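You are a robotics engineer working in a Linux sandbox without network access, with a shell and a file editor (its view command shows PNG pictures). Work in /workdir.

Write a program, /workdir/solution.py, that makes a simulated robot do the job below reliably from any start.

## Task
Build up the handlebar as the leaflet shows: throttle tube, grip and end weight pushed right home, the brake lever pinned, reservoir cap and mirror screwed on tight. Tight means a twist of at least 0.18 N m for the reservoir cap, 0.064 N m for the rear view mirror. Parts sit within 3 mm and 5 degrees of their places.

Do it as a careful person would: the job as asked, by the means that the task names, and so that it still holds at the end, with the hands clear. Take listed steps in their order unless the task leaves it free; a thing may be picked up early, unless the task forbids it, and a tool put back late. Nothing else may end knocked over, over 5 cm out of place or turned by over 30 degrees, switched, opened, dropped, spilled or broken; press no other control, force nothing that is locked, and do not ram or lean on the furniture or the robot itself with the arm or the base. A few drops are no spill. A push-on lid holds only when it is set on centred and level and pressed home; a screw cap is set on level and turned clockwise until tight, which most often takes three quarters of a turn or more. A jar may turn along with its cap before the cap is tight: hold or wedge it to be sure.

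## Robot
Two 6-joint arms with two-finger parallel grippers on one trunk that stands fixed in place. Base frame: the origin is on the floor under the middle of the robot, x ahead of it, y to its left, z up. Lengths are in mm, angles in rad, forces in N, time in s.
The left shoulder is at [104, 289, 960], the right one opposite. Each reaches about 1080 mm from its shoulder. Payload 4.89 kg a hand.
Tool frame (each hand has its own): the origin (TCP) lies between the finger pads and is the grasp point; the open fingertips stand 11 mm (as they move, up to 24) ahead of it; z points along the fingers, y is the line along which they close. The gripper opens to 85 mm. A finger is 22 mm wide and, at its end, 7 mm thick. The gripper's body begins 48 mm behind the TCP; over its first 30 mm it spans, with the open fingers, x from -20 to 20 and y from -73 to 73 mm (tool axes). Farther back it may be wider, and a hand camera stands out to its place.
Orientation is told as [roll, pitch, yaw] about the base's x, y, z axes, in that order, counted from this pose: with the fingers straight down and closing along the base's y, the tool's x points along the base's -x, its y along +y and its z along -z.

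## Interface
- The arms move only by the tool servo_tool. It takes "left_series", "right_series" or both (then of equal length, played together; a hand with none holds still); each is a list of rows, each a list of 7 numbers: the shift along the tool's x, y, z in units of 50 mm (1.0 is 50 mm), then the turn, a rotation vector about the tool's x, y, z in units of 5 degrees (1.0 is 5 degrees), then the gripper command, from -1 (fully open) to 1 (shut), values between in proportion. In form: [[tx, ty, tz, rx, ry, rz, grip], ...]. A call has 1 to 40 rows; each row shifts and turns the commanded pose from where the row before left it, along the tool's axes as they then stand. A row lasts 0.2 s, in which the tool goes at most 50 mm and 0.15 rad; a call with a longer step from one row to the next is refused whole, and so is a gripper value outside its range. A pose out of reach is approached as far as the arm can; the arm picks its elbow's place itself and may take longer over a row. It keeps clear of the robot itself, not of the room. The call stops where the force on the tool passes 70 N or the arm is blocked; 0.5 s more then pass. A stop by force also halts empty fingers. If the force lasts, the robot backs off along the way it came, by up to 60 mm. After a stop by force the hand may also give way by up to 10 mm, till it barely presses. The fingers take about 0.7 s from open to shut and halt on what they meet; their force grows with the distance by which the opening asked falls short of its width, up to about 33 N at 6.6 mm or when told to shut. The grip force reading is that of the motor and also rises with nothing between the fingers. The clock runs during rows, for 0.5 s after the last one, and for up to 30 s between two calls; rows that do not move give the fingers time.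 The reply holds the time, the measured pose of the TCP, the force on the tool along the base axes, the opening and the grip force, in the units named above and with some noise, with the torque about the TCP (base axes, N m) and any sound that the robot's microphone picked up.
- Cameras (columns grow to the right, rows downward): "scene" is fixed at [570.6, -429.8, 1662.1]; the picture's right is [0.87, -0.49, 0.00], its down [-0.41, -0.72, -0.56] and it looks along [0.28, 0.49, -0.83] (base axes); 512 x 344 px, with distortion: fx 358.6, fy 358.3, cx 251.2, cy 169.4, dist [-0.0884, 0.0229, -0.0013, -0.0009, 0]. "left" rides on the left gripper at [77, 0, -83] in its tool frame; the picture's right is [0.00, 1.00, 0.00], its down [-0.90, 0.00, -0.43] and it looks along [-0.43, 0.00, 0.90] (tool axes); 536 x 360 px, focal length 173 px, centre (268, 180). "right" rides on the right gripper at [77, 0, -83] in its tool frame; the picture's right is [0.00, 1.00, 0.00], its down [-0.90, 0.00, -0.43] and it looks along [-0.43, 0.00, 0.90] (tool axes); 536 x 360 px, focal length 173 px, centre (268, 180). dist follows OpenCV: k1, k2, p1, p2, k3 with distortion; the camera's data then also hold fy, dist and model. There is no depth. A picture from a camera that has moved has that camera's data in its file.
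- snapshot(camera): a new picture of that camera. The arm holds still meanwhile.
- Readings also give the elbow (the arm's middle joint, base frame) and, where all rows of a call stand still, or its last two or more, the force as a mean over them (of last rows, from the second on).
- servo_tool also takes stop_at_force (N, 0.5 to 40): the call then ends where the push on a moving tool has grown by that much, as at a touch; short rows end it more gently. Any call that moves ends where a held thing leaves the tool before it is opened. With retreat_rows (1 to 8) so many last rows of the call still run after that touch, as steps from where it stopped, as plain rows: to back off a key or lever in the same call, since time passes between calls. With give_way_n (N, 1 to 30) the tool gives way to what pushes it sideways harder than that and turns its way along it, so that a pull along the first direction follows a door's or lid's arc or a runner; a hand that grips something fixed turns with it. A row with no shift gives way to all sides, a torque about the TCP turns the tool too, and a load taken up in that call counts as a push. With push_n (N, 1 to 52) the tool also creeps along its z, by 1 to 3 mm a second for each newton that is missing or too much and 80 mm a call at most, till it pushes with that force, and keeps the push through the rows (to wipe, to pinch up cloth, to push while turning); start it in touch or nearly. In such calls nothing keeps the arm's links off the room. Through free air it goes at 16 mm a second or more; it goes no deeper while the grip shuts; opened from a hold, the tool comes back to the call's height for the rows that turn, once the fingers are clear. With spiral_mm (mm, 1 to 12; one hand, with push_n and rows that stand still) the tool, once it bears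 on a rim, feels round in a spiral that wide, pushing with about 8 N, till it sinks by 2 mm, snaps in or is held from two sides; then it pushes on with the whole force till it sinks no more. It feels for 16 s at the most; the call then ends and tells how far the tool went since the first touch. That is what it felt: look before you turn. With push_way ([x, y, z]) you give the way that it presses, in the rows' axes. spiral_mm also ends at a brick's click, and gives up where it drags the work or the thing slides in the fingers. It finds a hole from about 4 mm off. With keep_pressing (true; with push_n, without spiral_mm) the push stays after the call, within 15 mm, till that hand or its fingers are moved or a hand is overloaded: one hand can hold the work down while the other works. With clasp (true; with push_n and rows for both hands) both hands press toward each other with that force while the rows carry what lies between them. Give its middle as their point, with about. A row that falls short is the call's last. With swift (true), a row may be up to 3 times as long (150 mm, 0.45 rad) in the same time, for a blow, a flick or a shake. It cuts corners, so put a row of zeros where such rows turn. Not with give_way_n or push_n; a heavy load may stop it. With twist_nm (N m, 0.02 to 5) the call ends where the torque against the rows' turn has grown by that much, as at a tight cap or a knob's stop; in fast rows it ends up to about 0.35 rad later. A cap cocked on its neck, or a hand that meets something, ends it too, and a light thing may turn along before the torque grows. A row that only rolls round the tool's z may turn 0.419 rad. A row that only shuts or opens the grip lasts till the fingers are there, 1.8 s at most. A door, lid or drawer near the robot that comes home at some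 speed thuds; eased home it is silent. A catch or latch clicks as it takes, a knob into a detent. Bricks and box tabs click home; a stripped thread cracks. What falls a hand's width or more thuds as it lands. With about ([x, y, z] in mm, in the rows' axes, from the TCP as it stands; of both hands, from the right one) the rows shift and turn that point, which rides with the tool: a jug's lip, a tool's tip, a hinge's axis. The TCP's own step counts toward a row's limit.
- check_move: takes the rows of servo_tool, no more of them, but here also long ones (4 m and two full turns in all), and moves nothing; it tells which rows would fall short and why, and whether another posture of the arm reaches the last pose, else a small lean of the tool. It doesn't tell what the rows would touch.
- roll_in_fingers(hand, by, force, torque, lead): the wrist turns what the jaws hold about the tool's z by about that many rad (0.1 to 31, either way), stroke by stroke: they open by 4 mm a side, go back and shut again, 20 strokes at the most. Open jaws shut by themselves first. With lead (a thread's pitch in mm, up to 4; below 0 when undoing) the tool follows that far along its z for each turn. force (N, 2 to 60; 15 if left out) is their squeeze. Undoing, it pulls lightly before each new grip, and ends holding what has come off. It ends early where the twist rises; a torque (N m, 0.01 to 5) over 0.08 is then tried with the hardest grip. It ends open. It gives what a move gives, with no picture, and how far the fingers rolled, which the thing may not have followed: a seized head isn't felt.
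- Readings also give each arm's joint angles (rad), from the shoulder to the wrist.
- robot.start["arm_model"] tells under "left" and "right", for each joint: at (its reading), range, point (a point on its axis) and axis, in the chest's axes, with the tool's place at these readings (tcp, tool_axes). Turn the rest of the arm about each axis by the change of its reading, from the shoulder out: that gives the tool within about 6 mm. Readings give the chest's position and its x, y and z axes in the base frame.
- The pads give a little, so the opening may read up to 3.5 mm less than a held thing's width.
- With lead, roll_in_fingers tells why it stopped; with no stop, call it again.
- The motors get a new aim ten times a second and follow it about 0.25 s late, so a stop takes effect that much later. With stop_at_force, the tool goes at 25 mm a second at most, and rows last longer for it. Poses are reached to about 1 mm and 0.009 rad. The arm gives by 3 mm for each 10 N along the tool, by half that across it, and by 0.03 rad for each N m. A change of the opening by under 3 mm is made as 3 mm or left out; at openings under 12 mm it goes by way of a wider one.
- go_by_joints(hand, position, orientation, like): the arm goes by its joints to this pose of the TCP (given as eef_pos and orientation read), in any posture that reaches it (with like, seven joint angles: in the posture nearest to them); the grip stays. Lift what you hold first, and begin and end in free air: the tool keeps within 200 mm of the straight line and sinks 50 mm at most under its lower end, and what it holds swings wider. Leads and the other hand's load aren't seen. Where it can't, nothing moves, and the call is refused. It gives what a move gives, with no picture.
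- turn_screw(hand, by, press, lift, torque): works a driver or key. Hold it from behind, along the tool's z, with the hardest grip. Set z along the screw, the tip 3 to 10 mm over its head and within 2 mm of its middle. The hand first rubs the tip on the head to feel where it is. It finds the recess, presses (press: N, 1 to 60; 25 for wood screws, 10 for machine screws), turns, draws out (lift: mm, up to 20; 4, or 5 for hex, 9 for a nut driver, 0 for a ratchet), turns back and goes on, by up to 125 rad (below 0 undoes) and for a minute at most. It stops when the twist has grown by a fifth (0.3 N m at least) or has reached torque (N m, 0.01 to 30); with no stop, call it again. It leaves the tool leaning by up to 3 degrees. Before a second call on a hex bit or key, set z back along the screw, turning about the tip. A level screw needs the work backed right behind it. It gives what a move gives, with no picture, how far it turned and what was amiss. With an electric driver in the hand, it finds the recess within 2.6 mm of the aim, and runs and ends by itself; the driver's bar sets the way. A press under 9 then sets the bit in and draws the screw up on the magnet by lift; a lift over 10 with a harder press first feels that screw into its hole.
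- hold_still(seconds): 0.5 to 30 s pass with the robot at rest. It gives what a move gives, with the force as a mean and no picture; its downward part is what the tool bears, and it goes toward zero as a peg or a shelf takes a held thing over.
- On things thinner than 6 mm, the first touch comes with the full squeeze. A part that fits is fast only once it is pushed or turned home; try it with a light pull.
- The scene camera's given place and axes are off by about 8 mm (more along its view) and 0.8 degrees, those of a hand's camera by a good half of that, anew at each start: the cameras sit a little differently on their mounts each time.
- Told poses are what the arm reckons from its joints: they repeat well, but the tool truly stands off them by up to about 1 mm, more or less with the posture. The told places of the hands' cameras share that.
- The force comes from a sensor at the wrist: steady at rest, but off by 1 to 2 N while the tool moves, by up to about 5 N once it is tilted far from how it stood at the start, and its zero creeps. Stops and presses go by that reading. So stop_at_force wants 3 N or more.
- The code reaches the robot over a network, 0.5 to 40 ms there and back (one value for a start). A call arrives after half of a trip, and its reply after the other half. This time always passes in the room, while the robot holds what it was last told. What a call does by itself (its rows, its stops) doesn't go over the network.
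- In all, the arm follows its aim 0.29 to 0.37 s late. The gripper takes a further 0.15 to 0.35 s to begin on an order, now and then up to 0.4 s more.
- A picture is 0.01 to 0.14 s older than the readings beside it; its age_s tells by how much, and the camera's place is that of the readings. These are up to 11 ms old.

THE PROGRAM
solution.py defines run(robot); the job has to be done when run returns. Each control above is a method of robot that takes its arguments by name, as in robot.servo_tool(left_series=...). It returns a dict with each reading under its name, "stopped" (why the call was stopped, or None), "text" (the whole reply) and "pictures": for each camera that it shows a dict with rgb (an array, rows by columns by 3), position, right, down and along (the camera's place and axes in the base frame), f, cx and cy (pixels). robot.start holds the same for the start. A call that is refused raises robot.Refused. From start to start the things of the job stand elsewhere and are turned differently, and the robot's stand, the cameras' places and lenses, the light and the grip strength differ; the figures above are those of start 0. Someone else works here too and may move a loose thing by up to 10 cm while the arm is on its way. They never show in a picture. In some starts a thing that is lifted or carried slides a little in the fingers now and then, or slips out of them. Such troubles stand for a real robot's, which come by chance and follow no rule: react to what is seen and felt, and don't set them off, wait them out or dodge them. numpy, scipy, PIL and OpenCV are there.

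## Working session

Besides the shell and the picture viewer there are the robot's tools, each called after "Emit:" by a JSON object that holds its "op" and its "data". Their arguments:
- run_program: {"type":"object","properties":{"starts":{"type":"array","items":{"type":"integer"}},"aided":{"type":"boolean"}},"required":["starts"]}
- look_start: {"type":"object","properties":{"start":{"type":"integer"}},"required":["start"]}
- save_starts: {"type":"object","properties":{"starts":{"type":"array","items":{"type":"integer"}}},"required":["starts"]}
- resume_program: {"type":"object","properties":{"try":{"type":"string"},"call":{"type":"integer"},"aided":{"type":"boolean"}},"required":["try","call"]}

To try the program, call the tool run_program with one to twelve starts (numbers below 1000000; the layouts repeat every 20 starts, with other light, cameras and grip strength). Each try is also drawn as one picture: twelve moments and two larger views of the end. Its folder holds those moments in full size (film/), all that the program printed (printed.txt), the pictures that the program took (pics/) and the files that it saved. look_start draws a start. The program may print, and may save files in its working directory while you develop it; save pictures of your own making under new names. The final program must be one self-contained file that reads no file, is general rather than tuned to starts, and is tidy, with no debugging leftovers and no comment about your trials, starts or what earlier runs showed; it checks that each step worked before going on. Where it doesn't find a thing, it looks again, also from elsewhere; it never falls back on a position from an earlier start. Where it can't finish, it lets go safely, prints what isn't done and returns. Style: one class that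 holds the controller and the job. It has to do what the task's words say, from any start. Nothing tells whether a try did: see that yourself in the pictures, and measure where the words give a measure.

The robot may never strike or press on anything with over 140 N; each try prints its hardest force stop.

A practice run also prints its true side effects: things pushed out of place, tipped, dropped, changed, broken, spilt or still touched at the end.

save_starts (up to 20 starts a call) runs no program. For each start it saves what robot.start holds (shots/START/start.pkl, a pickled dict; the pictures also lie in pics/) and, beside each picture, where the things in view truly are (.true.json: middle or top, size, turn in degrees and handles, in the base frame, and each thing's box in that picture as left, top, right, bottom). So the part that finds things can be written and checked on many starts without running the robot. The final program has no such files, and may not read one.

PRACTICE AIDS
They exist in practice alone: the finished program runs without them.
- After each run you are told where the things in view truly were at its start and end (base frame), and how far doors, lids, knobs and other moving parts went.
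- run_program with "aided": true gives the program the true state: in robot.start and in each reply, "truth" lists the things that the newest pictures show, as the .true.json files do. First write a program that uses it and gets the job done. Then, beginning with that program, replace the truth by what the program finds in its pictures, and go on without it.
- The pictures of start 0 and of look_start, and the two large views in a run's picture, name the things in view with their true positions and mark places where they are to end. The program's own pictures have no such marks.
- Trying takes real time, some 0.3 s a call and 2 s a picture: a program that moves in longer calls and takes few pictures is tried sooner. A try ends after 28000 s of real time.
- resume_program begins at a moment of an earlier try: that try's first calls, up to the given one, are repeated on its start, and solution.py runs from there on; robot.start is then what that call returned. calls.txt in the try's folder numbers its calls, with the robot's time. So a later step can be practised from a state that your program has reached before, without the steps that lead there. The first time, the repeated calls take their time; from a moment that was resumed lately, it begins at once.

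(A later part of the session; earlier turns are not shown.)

```bash
cd /workdir; cat src/g_job.py src/z_run.py
```

```text
    # ---- Looking for things

    def survey(self):
        """Finds the board and the jig, how the cameras truly sit, and then the leaflet and the parts."""
        views = self.overview(0)
        pose = self.find_board(views)
        self.things.update({name: placed(name, pose) for name in ("board", "bench", "holders", "jig")})
        board, jig = self.things["board"], self.things["jig"]
        mounts = [(self.mounts[hand], (5, 5, 5, 0.5, 0.5, 0.5)) for hand in HANDS]
        self.fit(views, [(board, (30, 30, 30, 0.3, 0.3, 5)), *mounts], (16, 10, 6, 3))
        jig.pose = board.pose
        for hand in HANDS:
            outward = SIDE[hand] * Y
            spot = carry(board.pose, [[-70, 0, 40]]) + 130 * outward
            for toward, side in ((Z, outward), (Z + 0.7 * outward, outward), (Z - 0.8 * X, -X),
                                 (Z - 0.5 * outward, -outward), (Z, -outward)):
                views.append(self.viewpoint(hand, spot, toward, 290, side))
            self.park(hand)
        self.fit(views, [(board, (10, 10, 10, 0.1, 0.1, 2)), *mounts], (10, 5, 3))
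        jig.pose = board.pose
        self.fit(views, [(board, STEADY), (jig, (10, 10, 1, 0.1, 0.1, 3)), *mounts], (5, 3, 2, 2))
        self.things["bench"].pose = self.things["holders"].pose = board.pose
        if min(self.score(board), self.score(jig)) < FOUND:
            raise RuntimeError("the board with the jig was not found")
        views = views[:2] + views[2::2]
        self.settle(self.find_leaflet(views), views, 10, 0)
        for name in ("grip", "tube", "weight", "lever", "mirror", "cap", "diaphragm", "plate", "pin"):
            self.scan(name, views)

    def overview(self, round_):
        """Views from high over the bench, from other places in each round."""
        views = []
        for hand in HANDS:
            self.park(OTHER[hand])
            for x, y, lean in [[(740, 190, 0)], [(700, 60, 10), (720, 380, 0)], [(620, 250, -10), (800, 280, 30)]][round_ % 3]:
                self.go(hand, shift(x, SIDE[hand] * y, 1130 - 40 * (round_ > 0)) @ twist(Y * -lean) @ DOWN)
                views.append(self.snap(hand))
        self.park(HANDS[-1])
        return views

    def scan(self, name, views, vain=()):
        """Seeks a part all over the bench, but for spots that were looked at in vain; from afar a weak likeness will do."""
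        self.things.pop(name, None)
        board, holder = self.things["board"].pose, PARTS[name].holder
        guesses = self.search(name, views, board[:3, 3], (300, 760), 4 if name == "pin" else 5, vain)
        if len(vain) > 1:
            guesses += self.tumble(name, views, board[:3, 3], (300, 760), 5)
        if holder is not None and not vain:
            guesses.append(placed(name, board @ holder))
        if self.origin is not None and len(vain) < 2:
            guesses += self.on_jig(name, self.home(name)[:3, 3])
        return self.settle(guesses, views, 5, FAINT)

    def close_views(self, points):
        """Views of some points from three sides, by the hand that is nearer to them."""
        hand = min(HANDS, key=lambda side: np.linalg.norm(self.shoulders[side] - points.mean(0)))
        self.park(OTHER[hand])
        gap = 130 + np.ptp(points, axis=0).max() / 2
        outward = SIDE[hand] * Y
        return [self.viewpoint(hand, points, toward, gap, -X) for toward in (Z - 0.9 * X - 0.3 * outward, Z + 0.2 * X, Z + outward)]

    def locate(self, name):
        """Looks closely at a part where it was last seen, and all over the bench if it is not there. Gives the views."""
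        vain = []
        for round_ in range(1, 8):
            if name not in self.things and not self.scan(name, self.overview(round_), vain):
                continue
            known = self.things[name]
            middle = carry(known.pose, known.middle)
            views = self.close_views(self.spots(known))
            self.settle([placed(name, known.pose, known.slack), *self.on_jig(name, middle)], views, 5, 0)
            if self.depth_left(name) is None or self.score(self.things[name]) < FOUND:
                extent = 60 + np.ptp(cloud(name), axis=0).max()
                guesses = [self.things[name], placed(name, self.things[name].pose),
                           *self.search(name, views, middle, (extent, extent), 3)]
                self.settle(guesses, views, 4, 0)
                if self.score(self.things[name]) < SURE - 0.05:
                    self.settle(self.tumble(name, views, middle, (extent, extent), 3), views, 4, self.score(self.things[name]) + 0.1)
                if self.score(self.things[name]) < FOUND:
                    del self.things[name]
                    vain.append(middle)
                    continue
            thing = self.things[name]
            if self.depth_left(name) is not None:
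                self.fit(views, [(thing, thing.slack), (self.things["jig"], STEADY), *((view, DRIFT) for view in views[1:])], (3, 2, 2))
            if np.linalg.norm(carry(thing.pose, thing.middle) - middle) < 30:
                return views
        raise RuntimeError(f"the {name} is nowhere to be seen")

    def spots(self, thing):
        points = cloud(thing.name)
        return carry(self.where(thing), points[::len(points) // 40 + 1])

    def on_jig(self, name, near):
        """Guesses at a part that is at home or on its way in, if that is near."""
        home, way = self.home(name), self.things["jig"].pose[:3, :3] @ PARTS[name].ready
        if np.linalg.norm(home[:3, 3] - near) > 260:
            return []
        way = way * (1, 1, name != "lever")
        parts = np.arange(0, np.linalg.norm(way) - 10, 8)
        rest, slack = (home @ twist(X * 2), IN_JAWS) if name == "lever" else (home, ON_BAR if name in SLID else IN_BORE)
        yaws = range(0, 360, 30 if name == "mirror" else 360)
        return [placed(name, shift(unit(way) * part) @ rest @ twist(Z * yaw), slack) for part, yaw in product(parts, yaws)]

    def offset(self, name, pose=None):
        """How far a part is from its place, in the axes of that place, and by how many degrees it is askew."""
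        error = inverse(self.home(name)) @ (self.where(self.things[name]) if pose is None else pose)
        return error[:3, 3], angle(error[:3, 1], Y) if name == "lever" else angle(error[:3, 2], Z)

    def depth_left(self, name):
        """How much farther a part that has started on its way in has to go; None if it has not started."""
        off, askew = self.offset(name)
        if name == "lever":
            return np.linalg.norm(off) if np.linalg.norm(off) < 25 and askew < 25 else None
        started = np.hypot(*off[:2]) < 6 and -5 < off[2] < np.linalg.norm(PARTS[name].ready) - 12 and askew < 25
        return off[2] if started else None

    def seated(self, name):
        off, askew = self.offset(name)
        return abs(off[2]) < 1.8 and np.hypot(*off[:2]) < (2 if name == "lever" else 3.5) and askew < 4.5

    # ---- Taking and leaving parts

    def confirm(self, thing, hand, views):
        """Takes a new view and refines a resting part's pose with it; the part must still be there."""
        views.append(self.snap(hand))
        self.fit(views, [(thing, thing.slack), *((view, DRIFT) for view in views if view.camera != hand)], (4, 2, 2))
        if thing.counts[-1] > 8 and thing.scores[-1] < 0.35 * self.score(thing):
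            raise RuntimeError(f"the {thing.name} is no longer where it was seen")

    def close_on(self, name, hand, grasp):
        self.grasp[hand] = grasp
        self.set_fingers(hand, grasp.squeeze)
        if abs(self.width(hand) - grasp.width) > 3.5:
            raise RuntimeError(f"the fingers closed to {self.width(hand)} mm on the {name}")

    def take(self, name, plan, views, lower=0):
        """Goes to a part, checks that it is still there, and closes the fingers on it, lower by so much if there is room."""
        thing, hand, grasp = self.things[name], plan.hand, plan.grasp
        self.uses[hand, id(grasp)] += 1
        if not self.grasp[OTHER[hand]]:
            self.park(OTHER[hand])
        self.set_fingers(hand, grasp.opening)
        self.go(hand, self.backed(hand, plan.tool))
        tool, thing.pose = plan.tool, plan.tool @ inverse(grasp.pose)
        for gap in (12, 0):
            before = carry(thing.pose, thing.middle)
            self.confirm(thing, hand, views)
            tool = shift(carry(thing.pose, thing.middle) - before) @ tool
            self.slide(hand, tool @ shift(Z * -gap), stop_at_force=6)
            if (inverse(tool) @ self.tool(hand))[2, 3] < -gap - 3:
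                raise RuntimeError(f"the fingers met something before the {name}")
        if lower:
            self.push(hand, -Z, lower, 3, 1)
        self.confirm(thing, hand, views)
        self.close_on(name, hand, grasp)
        if name in ROUND:
            thing.pose = frame(thing.pose[:3, 3], thing.pose[:3, 2], (tool @ inverse(grasp.pose))[:3, 0])
        held = inverse(self.tool(hand)) @ thing.pose
        pinch = carry(held @ grasp.pose, Z * (fingertip(grasp.width) - 5))
        squared = twist(swing((held @ grasp.pose)[:3, 1], Y), pinch) @ held
        if self.depth_left(name) is None and not self.grasp[OTHER[hand]]:
            self.origin = thing.pose
        thing.hand, thing.pose = hand, shift(Y * -pinch[1]) @ squared

    def lift(self, thing, away=LIFT):
        self.slide(thing.hand, shift(away) @ self.tool(thing.hand), PARTS[thing.name].pace / 3)
        self.check_hold(thing, [self.snap(thing.hand)])

    def check_hold(self, thing, views):
        """Finds how a held part lies in the fingers and, where another hand looks on, where the jig is against it."""
        hand, name = thing.hand, thing.name
        loose = [(self.things["jig"], STEADY), *((view, DRIFT) for view in views[1:])]
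        if views[1:]:
            self.fit(views, loose, (7, 4, 2))
        if self.width(hand) > self.grasp[hand].width - 4:
            self.settle([placed(name, thing.pose, slack, hand) for slack in (FIRM, HELD)], views, 5, 0)
            held, pads = self.things[name], Z * fingertip(self.width(hand))
            if held.scores[held.counts > 15].min(initial=1) < SURE:
                slips = product((0, -10, 10), (0, 8), (0, -8, 8, -20, 20, -35, 35))
                self.settle([placed(name, shift(x, 0, z) @ twist(Y * turn, pads) @ thing.pose, HELD, hand) for x, z, turn in slips],
                            views, 6, self.score(held) + 0.08)
            held = self.things[name]
            if self.score(held) > (0.27 if name == "diaphragm" else 0.2):
                if views[1:]:
                    self.fit(views, [(held, FIRM), *loose], (2, 2))
                if gap_to(held.pose, SHAPES[name], pads + np.mgrid[-11:12:2, :1, -38:1:2].reshape(3, -1).T) < 1:
                    return
                held.pose, held.hand, held.slack = self.where(held), None, ASKEW
        raise RuntimeError(f"the {name} is not in the {hand} hand")

    def let_go(self, hand):
        """Opens the fingers off what they hold and backs the hand away."""
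        thing = self.load(hand)
        if thing:
            thing.pose, thing.hand, thing.slack = self.where(thing), None, ASKEW
        if self.grasp[hand]:
            self.set_fingers(hand, self.grasp[hand].opening)
            self.grasp[hand] = None
        self.back_off(hand)

    def backed(self, hand, tool):
        """A tool pose drawn back along the fingers, by STANDOFF where the arm reaches that."""
        poses = [tool @ shift(Z * -gap) for gap in (STANDOFF, 40, 25)]
        return next((pose for pose in poses if self.spare(hand, [pose]) > 0), poses[-1])

    def back_off(self, hand):
        self.slide(hand, self.backed(hand, self.tool(hand)), 12)

    def bring(self, thing, pose, away):
        """Carries a held part to where it stands off a pose by away."""
        hand, name = thing.hand, thing.name
        grasp = self.grasp[hand]._replace(pose=inverse(thing.pose))
        tool = self.roomiest(name, hand, grasp, self.stations(name, hand, grasp, pose, away), -4)[1]
        if tool is None:
            raise RuntimeError(f"the {name} cannot be set in as it lies in the fingers")
        self.go(hand, shift(away) @ tool)

    def move_over(self, name, views, least=CLEAR):
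        """Lays a part down where and as it can be taken to the jig, and tells whether it could."""
        thing, options = self.things[name], PARTS[name].grasps + MAKESHIFT.get(name, [])
        places = islice(self.resting_places(name), 6) if self.plan(name, [(thing.pose, LIFT)], options, least=least) else []
        for pose in places:
            plan = self.plan(name, [(thing.pose, LIFT), (pose, LIFT)], options, least=least)
            if plan:
                self.take(name, plan, views, 2.5 * (name == "pin"))
                self.lift(thing)
                self.bring(self.things[name], pose, LIFT)
                self.push(plan.hand, -Z, LIFT[2] + 4, 3)
                self.let_go(plan.hand)
                return True
        return False

    def hand_over(self, name, views):
        """Passes a part from one hand to the other, which then holds it as it goes on, and tells whether it could."""
        thing = self.things[name]
        pairs = [pair for giver in HANDS
                 for pair in product(self.plans(name, (thing.pose, LIFT), PASSING.get(name, []), giver)[:5],
                                     self.plans(name, self.home_stop(name), PARTS[name].grasps, OTHER[giver])[:8])]
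        pairs.sort(key=lambda pair: pair[0].cost + pair[1].cost)
        first, second = next(((first, second) for first, second in pairs
                              if self.meeting(name, first.hand, first.grasp, second.grasp)), (None, None))
        if first is None:
            return False
        self.take(name, first, views)
        self.lift(thing)
        held = self.things[name]
        tools = self.meeting(name, first.hand, first.grasp._replace(pose=inverse(held.pose)), second.grasp)
        if tools is None:
            raise RuntimeError(f"the {name} cannot be passed on as it lies in the fingers")
        self.go(first.hand, tools[0])
        views = [self.snap(first.hand)]
        self.check_hold(held, views)
        held, planned = self.things[name], tools[0] @ held.pose
        views.append(self.viewpoint(second.hand, self.spots(held), Z - tools[1][:3, 2]))
        second.tool = self.where(held) @ inverse(planned) @ tools[1]
        self.things[name] = placed(name, self.where(held), OFFERED)
        try:
            self.take(name, second, views)
        except (RuntimeError, self.robot.Refused):
            self.things[name] = held
            raise
        self.let_go(first.hand)
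        self.park(first.hand)
        self.check_hold(self.things[name], [self.snap(second.hand)])
        return True

    def drags(self, name):
        """Ways to drag a part toward more room under shut fingertips, the best first: the hand, its pose and its way."""
        thing, shape, obstacles = self.things[name], SHAPES[name], self.obstacles("left", (name, "right"))
< truncated lines 272-286 >
...             if self.spare(hand, [shift(Z * -4) @ tool, shift(way * 25) @ tool]) > 8]
        return [drag[1:] for drag in sorted(found, key=lambda drag: drag[0])]

    def drag(self, name):
        """Drags a part that no hand can take a little way."""
        for least, (hand, tool, way) in product((CLEAR, BRUSHING), self.drags(name)):
            above, end = shift(Z * 8) @ tool, shift(way) @ tool
            legs = ([tool], self.line(hand, tool, end, 8), *(self.line(hand, pose, self.backed(hand, pose), 12) for pose in (above, end)))
            if all(self.room(hand, [(poses, 0)], [name]) > least for poses in legs):
                self.park(OTHER[hand])
                self.set_fingers(hand, 0)
                self.go(hand, self.backed(hand, above))
                self.slide(hand, above, stop_at_force=4)
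                self.push(hand, -Z, 18, 3, 2)
                self.slide(hand, shift(way) @ self.tool(hand), 2.5, push_n=3, push_way=(-tool[2, :3]).tolist())
                self.slide(hand, shift(Z * 12) @ self.tool(hand))
                self.back_off(hand)
                return
        raise RuntimeError(f"no hand can take the {name} as it lies")

    # ---- Setting parts in

    def push(self, hand, way, length, force, step=3):
        """Moves along a way till the push grows by force, and tells whether it did."""
        return self.slide(hand, shift(unit(way) * length) @ self.tool(hand), step, stop_at_force=force)

    def aligned(self, thing, offset):
        """The tool pose that puts a held part square to its place and off it by offset (in the jig's axes)."""
        home, pose = self.home(thing.name), self.where(thing)
        if thing.name in ROUND:
            home = frame(home[:3, 3], home[:3, 2], pose[:3, 0])
        return shift(self.things["jig"].pose[:3, :3] @ offset) @ home @ inverse(thing.pose)

    def line_up(self, name):
        """Holds a part ready before its place, watched by both cameras till it stands right."""
        part, hand, jig = PARTS[name], self.things[name].hand, self.things["jig"]
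        self.reserved[hand] = [self.aligned(self.things[name], part.ready * 0)]
        mouth = carry(jig.pose, part.home[:3, 3] + part.ready - unit(part.ready) * 8) + ring(X * 0, Z, 7, 12)
        for _ in range(3):
            across = unit(np.cross(Z, (self.tool(hand) @ CAMERA)[:3, 3] - mouth[0]))
            across *= np.sign(across @ (self.shoulders[OTHER[hand]] - mouth[0]))
            toward = jig.pose[:3, :3] @ part.watch if part.watch else across + 0.6 * Z
            views = [self.snap(hand)]
            for turn in (0, SIDE[hand] * 75) if name == "mirror" else (0,):
                with suppress(RuntimeError):
                    views.append(self.viewpoint(OTHER[hand], mouth, carry(twist(Z * turn), toward), 150))
            self.check_hold(self.things[name], views)
            goal, tool = self.aligned(self.things[name], part.ready), self.tool(hand)
            self.slide(hand, goal, 4)
            if np.linalg.norm((goal - tool)[:3, 3]) < 3 and np.linalg.norm(turn_of(inverse(tool) @ goal)) < 2:
                break
        self.reserved[hand] = []

    def feed(self, name, force, enough):
        """Moves a held part in along its axis till it meets force, and tells whether it is then in far enough.

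        Till it is, it feels round the spot where it got deepest.
        """
        hand, axis = self.things[name].hand, self.home(name)[:3, 2]
        deepest, best = np.inf, self.tool(hand)
        for aside in [X * 0, *ring(X * 0, axis, 1.3, 6), *ring(X * 0, axis, 2.2, 5)]:
            if aside.any():
                self.slide(hand, shift(axis * 6) @ self.tool(hand))
                self.slide(hand, shift(axis * ((self.tool(hand) - best)[:3, 3] @ axis) + aside) @ best)
            self.push(hand, -axis, self.offset(name)[0][2] + (-5 - PARTS[name].short if name in SLID else 3), force)
            depth = self.offset(name)[0][2]
            if depth < enough:
                return True
            if depth < deepest - 0.7:
                deepest, best = depth, shift((self.tool(hand) - best)[:3, 3]) @ best
        return False

    def straighten(self, name):
        """Turns a held part that has started along the bar square to it, about its leading end."""
        thing = self.things[name]
        self.slide(thing.hand, self.aligned(thing, Y * -self.offset(name)[0][2]), 2)

    def seat_lever(self):
        """Lays the lever's eye on the lower jaw and moves it into the corner of the perch, where the holes meet."""
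        hand, axes = self.things["lever"].hand, self.things["jig"].pose[:3, :3]
        for axis, way, force in ((2, -1, 3), (1, 1, 7), (0, -1, 4)):
            for _ in range(2):
                self.push(hand, way * axes[:, axis], abs(self.offset("lever")[0][axis]) + 4, force, 2)
                if way * self.offset("lever")[0][axis] > -1:
                    break
            if abs(self.offset("lever")[0][axis]) > 2.5:
                self.slide(hand, shift(axes @ (1, -30 - self.offset("lever")[0][1], 0.5)) @ self.tool(hand), 4)
                return False
            if axis == 2:
                self.slide(hand, shift(Z * 0.4) @ self.tool(hand))
        return True

    def set_in(self, name):
        """Carries a held part to the jig and sets it in, lining it up anew if it does not go."""
        hand = self.things[name].hand
        self.bring(self.things[name], *self.home_stop(name))
        for _ in range(3):
            self.line_up(name)
            ready = self.tool(hand)
            if self.seat_lever() if name == "lever" else self.feed(name, *ENTRY[name]):
                return
            self.slide(hand, ready, 4)
        raise RuntimeError(f"the {name} does not go in")

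    def push_home(self, name):
        """Pushes a held part along the bar till it stops, the last bit slowly."""
        hand, axis = self.things[name].hand, self.home(name)[:3, 2]
        if self.offset(name)[1] > 2:
            self.straighten(name)
        depth = self.offset(name)[0][2]
        if depth < 7 or not self.push(hand, -axis, depth - 5, 16):
            self.push(hand, -axis, 16, 13, 1)

    def fetch(self, name, views):
        """Takes a part from where it is, be that part way in, and brings it home, or else to a better place."""
        thing, started = self.things[name], self.depth_left(name) is not None
        away = self.things["jig"].pose[:3, :3] @ (PARTS[name].ready * (1, 1, name != "lever")) if started else LIFT
        on_bar = started and name in SLID
        stops = [(thing.pose, (self.home(name) - thing.pose)[:3, 3])] if on_bar else [(thing.pose, away), self.home_stop(name)]
        for least in (CLEAR, BRUSHING):
            plan = self.plan(name, stops, PUSHING.get(name) if on_bar else None, least=least)
            if plan:
                self.take(name, plan, views)
                if not on_bar:
                    self.lift(thing, away)
                break
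            if self.move_over(name, views, least):
                return
            if least == CLEAR and self.hand_over(name, views):
                break
        else:
            self.drag(name)
            return
        if not on_bar:
            self.set_in(name)
        if on_bar or name in SLID and not PARTS[name].short:
            self.push_home(name)
        self.let_go(self.things[name].hand)

    def press(self, name):
        """Presses a part that has started on its way down, with shut fingertips."""
        thing, top = self.things[name], Z * cloud(name)[:, 2].max()
        spot = carry(thing.pose, top * (name != "diaphragm") + Z * 3 * (name == "diaphragm")) + Z * (fingertip(0) + 12)
        obstacles = self.obstacles("left", (name, "right"))
        tools = [(self.spare(hand, [tool]) + 5 * self.clearance(hand, [shift(Z * -14) @ tool], 0, obstacles), hand, tool)
                 for hand in HANDS for tool in (shift(spot) @ twist(Z * yaw) @ DOWN for yaw in range(0, 360, 45))]
        _, hand, tool = max(tools, key=lambda entry_: entry_[0])
        self.park(OTHER[hand])
        self.set_fingers(hand, 0)
        self.go(hand, tool)
        self.push(hand, -Z, 16 + self.depth_left(name), 12, 1.5)
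        self.back_off(hand)

    # ---- Screwing parts tight

    def screw(self, name, views):
        """Takes a part that stands on its thread straight from above and turns it till it is tight."""
        pose = self.things[name].pose
        plan = self.plan(name, [(twist(swing(pose[:3, 2], Z), pose[:3, 3]) @ pose, LIFT, 0)])
        if plan is None:
            raise RuntimeError(f"no hand reaches the {name} from above")
        if name == "cap":
            self.screw_cap(plan, views)
        else:
            self.screw_mirror(plan, views)
        self.tight.add(name)

    def screw_cap(self, plan, views):
        """Rolls the cap in the fingers till it is tight; one that got tight short of its place is undone first."""
        hand, cap = plan.hand, self.things["cap"]
        self.take("cap", plan, views)
        cap.pose, cap.hand = self.home("cap"), None
        if "cap" in self.tight:
            self.tight.remove("cap")
            self.reply.update(self.robot.roll_in_fingers(hand=hand, by=-8, force=40, lead=-2.4))
            self.push(hand, -Z, 10, 4)
        for _ in range(4):
            self.reply.update(self.robot.roll_in_fingers(hand=hand, by=8, force=25, torque=0.3, lead=2.4))
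            self.opening[hand] = self.width(hand)
            if "torque" in (self.reply["stopped"] or ""):
                self.let_go(hand)
                return
        raise RuntimeError("the cap does not get tight")

    def raised(self, hand, tool):
        """A tool pose lifted over the mirror, leaning as far toward the shoulder as the arm needs to reach it."""
        axis = unit(np.cross(tool[:3, 3] - self.shoulders[hand], Z))
        poses = [shift(Z * (52 + 0.7 * lean)) @ twist(axis * lean, tool[:3, 3]) @ tool for lean in range(0, 21, 4)]
        return next((pose for pose in poses if self.spare(hand, [pose]) > 10), poses[-1])

    def screw_mirror(self, plan, views):
        """Turns the mirror by its head in half turns; between them the open hand rises over it and rolls back."""
        hand, mirror, stem = plan.hand, self.things["mirror"], self.home("mirror")[:3, 3]
        self.take("mirror", plan, views)
        tool = self.tool(hand)
        for _ in range(12):
            room = int(np.clip(150 - self.posture(hand, tool)[1], 2, 180))
            stroke = [twist(Z * -turn, stem) @ tool for turn in range(2, room + 1, 2)]
            if self.follow(hand, stroke, twist_nm=0.12):
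                self.follow(hand, [self.tool(hand) @ twist(Z * 0.2 * step) for step in (1, 2, 3, 3, 3)])
                if abs(self.reply[hand + "_moment"][2]) > 0.12:
                    self.let_go(hand)
                    return
                tool = self.tool(hand)
                continue
            tool = twist(Z * 180, stem) @ stroke[-1]
            self.set_fingers(hand, 60)
            self.slide(hand, self.raised(hand, stroke[-1]), 12)
            self.slide(hand, self.raised(hand, tool), 45)
            self.slide(hand, tool, stop_at_force=6)
            mirror.pose = inverse(tool) @ stroke[-1] @ mirror.pose
            self.close_on("mirror", hand, plan.grasp)
        raise RuntimeError("the mirror does not get tight")

    # ---- The job

    def free(self, hand):
        """Frees a hand after a step that went wrong, laying down what it may still hold."""
        thing, self.reserved[hand] = self.load(hand), []
        if thing and self.depth_left(thing.name) is None and self.width(hand) > self.grasp[hand].width - 4:
            self.set_fingers(hand, self.grasp[hand].squeeze)
            for pose in [*islice(self.resting_places(thing.name), 3), self.origin]:
                with suppress(RuntimeError):
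                    self.bring(thing, pose, LIFT)
                    break
            self.push(hand, -Z, lowest(thing.name, inverse(self.things["board"].pose) @ self.where(thing)) - BENCH + 4, 3)
        if self.grasp[hand] or self.clearance(hand, [self.tool(hand)], self.width(hand), self.obstacles(hand)) < 15:
            self.let_go(hand)

    @contextmanager
    def attempt(self):
        try:
            yield
        except (RuntimeError, self.robot.Refused) as trouble:
            for hand in sorted(HANDS, key=lambda side: (self.load(side) is not None, self.grasp[side] is not None)):
                self.free(hand)
                with suppress(RuntimeError):
                    self.park(hand)
            self.troubles[str(trouble)] += 1
            if self.troubles[str(trouble)] > 5:
                raise
            print(f"Trying anew: {trouble}.")

    def lay_pin_ready(self):
        """A pin that lies behind the bar is moved to a handy place before the lever is in the way."""
        for _ in range(5):
            with self.attempt():
                views = self.locate("pin")
                pose = inverse(self.things["board"].pose) @ self.things["pin"].pose
                if angle(pose[:3, 2], Z) < 20 or pose[0, 3] < -60:
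                    return
                if not any(self.move_over("pin", views, least) for least in (CLEAR, BRUSHING)):
                    self.drag("pin")

    def build(self, name):
        """Gets one part into its place, going by what it finds each time that it looks."""
        last = None
        for _ in range(12):
            with self.attempt():
                views = self.locate(name)
                started = self.depth_left(name) is not None
                if self.seated(name) and name not in SCREWED - self.tight:
                    self.done.add(name)
                    return
                if started and name in SCREWED and (name in self.tight or self.offset(name)[1] < 4.5):
                    self.screw(name, views)
                elif started and name in ("pin", "diaphragm", "plate") and last != "press":
                    last = "press"
                    self.press(name)
                elif name == "pin" and not started and last == "fetch":
                    last = "check the lever"
                    self.done.discard("lever")
                    self.build("lever")
                else:
                    last = "fetch"
                    self.fetch(name, views)
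        raise RuntimeError(f"the {name} is not in its place")

    def run(self):
        try:
            self.survey()
            for name in PARTS:
                if name == "lever":
                    self.lay_pin_ready()
                self.build(name)
        except (RuntimeError, self.robot.Refused) as trouble:
            print(f"Stopped: {trouble}. Not done: {', '.join(name for name in PARTS if name not in self.done)}.")
        for hand in HANDS:
            with suppress(RuntimeError):
                self.park(hand)


def run(robot):
    Handlebar(robot).run()
```

```bash
cd /workdir; grep -n "def drags" -A 22 src/g_job.py; cat src/d_motion.py
```

```text
269:    def drags(self, name):
270-        """Ways to drag a part toward more room under shut fingertips, the best first: the hand, its pose and its way."""
271-        thing, shape, obstacles = self.things[name], SHAPES[name], self.obstacles("left", (name, "right"))
272-        points, found = carry(thing.pose, cloud(name)), []
273-        downs = [-Z, *(down for drop in (2.5, 1.5, 1, 0.7) for down in ring(Z * -drop, Z, 1, 16))]
274-        for way, off_centre in product(ring(X * 0, Z, 1, 12), {0, max(shape[0].reach - 12, 0)}):
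275-            over = carry(thing.pose, shape[0].middle) + way * off_centre + Z * 200
276-            spot = over - Z * sight(over, -Z[None], [(thing.pose, shape)])
277-            gaps = [[gap_to(*obstacle, points + way * far + Z * 2) for obstacle in obstacles] for far in (0, 8, 16, 25)]
278-            on_bench = carry(inverse(self.things["bench"].pose), spot + way * 60) > (BENCH_EDGE + 20, -np.inf, BENCH)
279-            if on_bench.all() and np.min(gaps[1:]) > min(*gaps[0], 0) - 1:
280-                for down, roll in product(downs, range(0, 360, 90)):
281-                    tool = frame(X * 0, down, X if down[2] == -1 else Z) @ twist(Z * roll)
282-                    tips = carry(tool, hand_points(0))
283-                    tool = shift(spot - way * 1.5 - tips[tips[:, 2] < tips[:, 2].min() + 0.5].mean(0)) @ tool
284-                    cost = angle(down, -Z) / 3 + off_centre + 20 * way[0] - sum(np.minimum(gaps[-1], 30))
285-                    found += [(cost, hand, tool, way * 25) for hand in HANDS
286-                              if self.spare(hand, [shift(Z * -4) @ tool, shift(way * 25) @ tool]) > 8]
287-        return [drag[1:] for drag in sorted(found, key=lambda drag: drag[0])]
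288-
289-    def drag(self, name):
290-        """Drags a part that no hand can take a little way."""
291-        for least, (hand, tool, way) in product((CLEAR, BRUSHING), self.drags(name)):


class Handlebar:
    """The controller and the job. A step that goes wrong raises RuntimeError and is tried anew."""

    def __init__(self, robot):
        self.robot = robot
        self.reply = dict(robot.start)
        self.lens = robot.start["pictures"]["left"]
        self.shoulders = {hand: carry(shift(robot.start["chest position"]), robot.start["arm_model"][hand]["point"][0])
                          for hand in HANDS}
        self.opening = {hand: 85 for hand in HANDS}
        self.mounts = {hand: SimpleNamespace(pose=CAMERA, middle=np.zeros(3), hand=hand) for hand in HANDS}
        self.wood = {}
        self.things = {}
        self.grasp = {hand: None for hand in HANDS}
        self.reserved = {hand: [] for hand in HANDS}
        self.done, self.tight = set(), set()
        self.origin = None
        self.uses, self.troubles = Counter(), Counter()

    # ---- Readings and plain moves

    def tool(self, hand):
        pose = shift(self.reply[hand + "_eef_pos"])
        pose[:3, :3] = Rotation.from_euler("xyz", self.reply[hand + "_orientation"]).as_matrix()
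        return pose @ DOWN

    def width(self, hand):
        return self.reply[hand + "_grip_width"]

    def force(self, hand):
        return np.array(self.reply[hand + "_contact_force"])

    def load(self, hand):
        return next((thing for thing in self.things.values() if thing.hand == hand), None)

    def where(self, thing, view=None):
        """A thing's pose in the base frame, now or when a view was taken. A held thing keeps its pose in the hand."""
        if thing.hand is None:
            return self.home(thing.name) if getattr(thing, "name", None) in self.done else thing.pose
        return (view.tools[thing.hand] if view else self.tool(thing.hand)) @ thing.pose

    def follow(self, hand, poses, **options):
        """Sends the tool through these poses, one a row, and tells why it stopped short, if it did."""
        grip = float(np.clip(1 - 2 * self.opening[hand] / 85, -1, 1))
        steps = [inverse(old) @ new for old, new in zip([self.tool(hand), *poses], poses)]
        rows = [[*map(float, step[:3, 3] / 50), *map(float, turn_of(step) / 5), grip] for step in steps]
        for first in range(0, len(rows), 40):
            self.reply.update(self.robot.servo_tool(**{hand + "_series": rows[first:first + 40]}, **options))
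            if self.reply["stopped"]:
                break
        return self.reply["stopped"]

    def set_fingers(self, hand, opening):
        """Waits till the fingers are at an opening or press on something; if they stall nearly shut, they get a run-up."""
        for order in (opening, opening, opening or 12, opening, opening):
            self.opening[hand] = order
            self.follow(hand, [self.tool(hand)] * 2)
            there = opening > 0 and abs(self.width(hand) - opening) < 1.5
            if order == opening and (there or self.reply[hand + "_finger_force"] > 1):
                return

    def slide(self, hand, goal, step=10, **options):
        """Moves straight to a pose and tells whether something stopped the tool on the way."""
        poses = self.line(hand, self.tool(hand), goal, step)
        return bool(self.follow(hand, poses + poses[-1:], **options))

    # ---- Reach and clearance

    def posture(self, hand, tool):
        """For a tool pose: the reach to spare (below 0 if there is none), the wrist's roll and the arm's joints."""
        shoulder, offset, axis = self.shoulders[hand], -SIDE[hand] * ARM_OFFSET, tool[:3, 2]
        wrist = tool[:3, 3] - WRIST * axis
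        x, y, _ = wrist - shoulder
        heading = np.arctan2(y, x) - np.arcsin(offset / max(np.hypot(x, y), ARM_OFFSET))
        aside = np.array([-np.sin(heading), np.cos(heading), 0])
        bend = np.cross(axis, aside)
        knuckle = wrist - KNUCKLE * unit(bend)
        line = knuckle - offset * aside - shoulder
        span = np.linalg.norm(line)
        along = (span + (UPPER_ARM ** 2 - FOREARM ** 2) / span) / 2
        rise = np.sqrt(max(UPPER_ARM ** 2 - along ** 2, 0))
        elbow = shoulder + (along * line + rise * np.cross(line, aside)) / span
        roll = np.degrees(np.arctan2(bend @ tool[:3, 1], -bend @ tool[:3, 0]))
        spare = min(UPPER_ARM + FOREARM - 6 - span, span - 260, 4 * (170 - abs(roll)),
                    300 * (np.linalg.norm(bend) - 0.3), 300 * (0.15 - axis[2]))
        joints = [tool[:3, 3] - 185 * axis, wrist - 15 * axis, knuckle - 10 * unit(bend),
                  shoulder + line - 0.15 * offset * aside, elbow, elbow + offset * aside]
        return spare, roll, np.array(joints)

    def spare(self, hand, tools):
        return min(self.posture(hand, tool)[0] for tool in tools)

    def arm(self, hand, tool, opening):
        """An arm's solids in groups, each with the pose that it is given in."""
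        joints = self.posture(hand, tool)[2]
        links = [capsule(start, end, ARM_RADIUS - 8) for start, end in zip(joints, joints[1:])]
        return [(tool, hand_shape(round(opening))), (np.eye(4), links)]

    def obstacles(self, hand, ignore=()):
        other = OTHER[hand]
        groups = [(self.where(thing), SHAPES[name]) for name, thing in self.things.items()
                  if thing.hand != hand and name not in ignore]
        if other not in ignore:
            for tool in [self.tool(other), *self.reserved[other]]:
                groups += self.arm(other, tool, self.width(other))
        return groups

    def clearance(self, hand, tools, opening, obstacles, load=None):
        """The least gap, up to 40 mm, between obstacles and the arm, with a load if given, at these tool poses."""
        points = hand_points(round(opening))
        if load:
            points = np.vstack([points, carry(load.pose, cloud(load.name))])
        clouds = np.array([carry(tool, points) for tool in tools])
        hubs, reach = clouds.mean(1), np.linalg.norm(points - points.mean(0), axis=1).max()
        joints = np.array([self.posture(hand, tool)[2] for tool in tools])
        links = np.linspace(joints[:, :-1], joints[:, 1:], 7).reshape(-1, 3)
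        least = 40
        for pose, shape in obstacles:
            local = inverse(pose)
            local_hubs, local_links = carry(local, hubs), carry(local, links)
            for piece in shape:
                near = np.linalg.norm(local_links - piece.middle, axis=1) < piece.reach + ARM_RADIUS + least
                least = distance(piece, local_links[near]).min(initial=least + ARM_RADIUS) - ARM_RADIUS
                spots = clouds[distance(piece, local_hubs) < reach + least].reshape(-1, 3)
                near = np.sum((spots - carry(pose, piece.middle)) ** 2, 1) < (piece.reach + max(least, 0)) ** 2
                least = distance(piece, carry(local, spots[near])).min(initial=least)
        return least

    # ---- Moves through free air

    def line(self, hand, start, end, step):
        """Poses on the straight way between two, with the wrist rolling the way round that its range allows."""
        tilt = swing(start[:3, 2], end[:3, 2])
        roll = turn_of(inverse(twist(tilt) @ start) @ end)[2]
        roll += 360 * round((self.posture(hand, end)[1] - self.posture(hand, start)[1] - roll) / 360)
        way, origin = end[:3, 3] - start[:3, 3], start[:3, 3]
        count = int(max(np.linalg.norm(way) / step, np.hypot(np.linalg.norm(tilt), roll) / min(8, 1 + step / 3))) + 1
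        return [shift(way * part) @ twist(tilt * part, origin) @ start @ twist(Z * roll * part)
                for part in np.arange(1, count + 1) / count]

    def route(self, hand, goal):
        """The corners of a clear way to a pose: straight, or up, across and down."""
        start, obstacles, load = self.tool(hand), self.obstacles(hand), self.load(hand)
        least = min(self.clearance(hand, [pose], self.width(hand), obstacles, load) for pose in (start, goal)) - 1
        limit = min(0, self.spare(hand, [start]) - 1)

        def clear(corners, gap):
            poses = [pose for old, new in zip(corners, corners[1:]) for pose in self.line(hand, old, new, 25)]
            return self.spare(hand, poses) > limit and self.clearance(hand, poses, self.width(hand), obstacles, load) >= gap

        def over(pose, level):
            return [shift(x, y, level - pose[2, 3]) @ pose for x, y in SIDESTEPS if x >= 0 or pose[0, 3] + x > 550]

        for margin in sorted({min(gap, least) for gap in (15, 3)}, reverse=True):
            if clear([start, goal], margin):
                return [start, goal]
            for level in max(start[2, 3], goal[2, 3]) + np.array([0, 30, 70, 120, 180, 250]):
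                ups = islice((up for up in over(start, level) if clear([start, up], margin)), 3)
                downs = islice((down for down in over(goal, level) if clear([down, goal], margin)), 3)
                for up, down in product(ups, downs):
                    way = (down - up)[:3, 3]
                    for turned_at in ([], [shift(way) @ up], [shift(-way) @ down]):
                        if clear([up, *turned_at, down], 12):
                            return [start, up, *turned_at, down, goal]
        return None

    def go(self, hand, goal, way=None):
        way = way or self.route(hand, goal)
        if way is None:
            raise RuntimeError(f"the {hand} hand has no clear way")
        load = self.load(hand)
        step = PARTS[load.name].pace if load else 45
        poses = [pose for old, new in zip(way, way[1:]) for pose in self.line(hand, old, new, step)]
        stopped = self.follow(hand, poses + poses[-1:] * 2)
        if not stopped and 2 < np.linalg.norm((self.tool(hand) - goal)[:3, 3]) < 20:
            stopped = self.slide(hand, goal)
        if stopped or np.linalg.norm((self.tool(hand) - goal)[:3, 3]) > 5:
            raise RuntimeError(f"the {hand} hand did not get where it was sent ({stopped})")

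    def park(self, hand):
        rest = shift(500, SIDE[hand] * 480, 1100) @ DOWN
        if np.linalg.norm((self.tool(hand) - rest)[:3, 3]) > 10:
            self.go(hand, rest)
```

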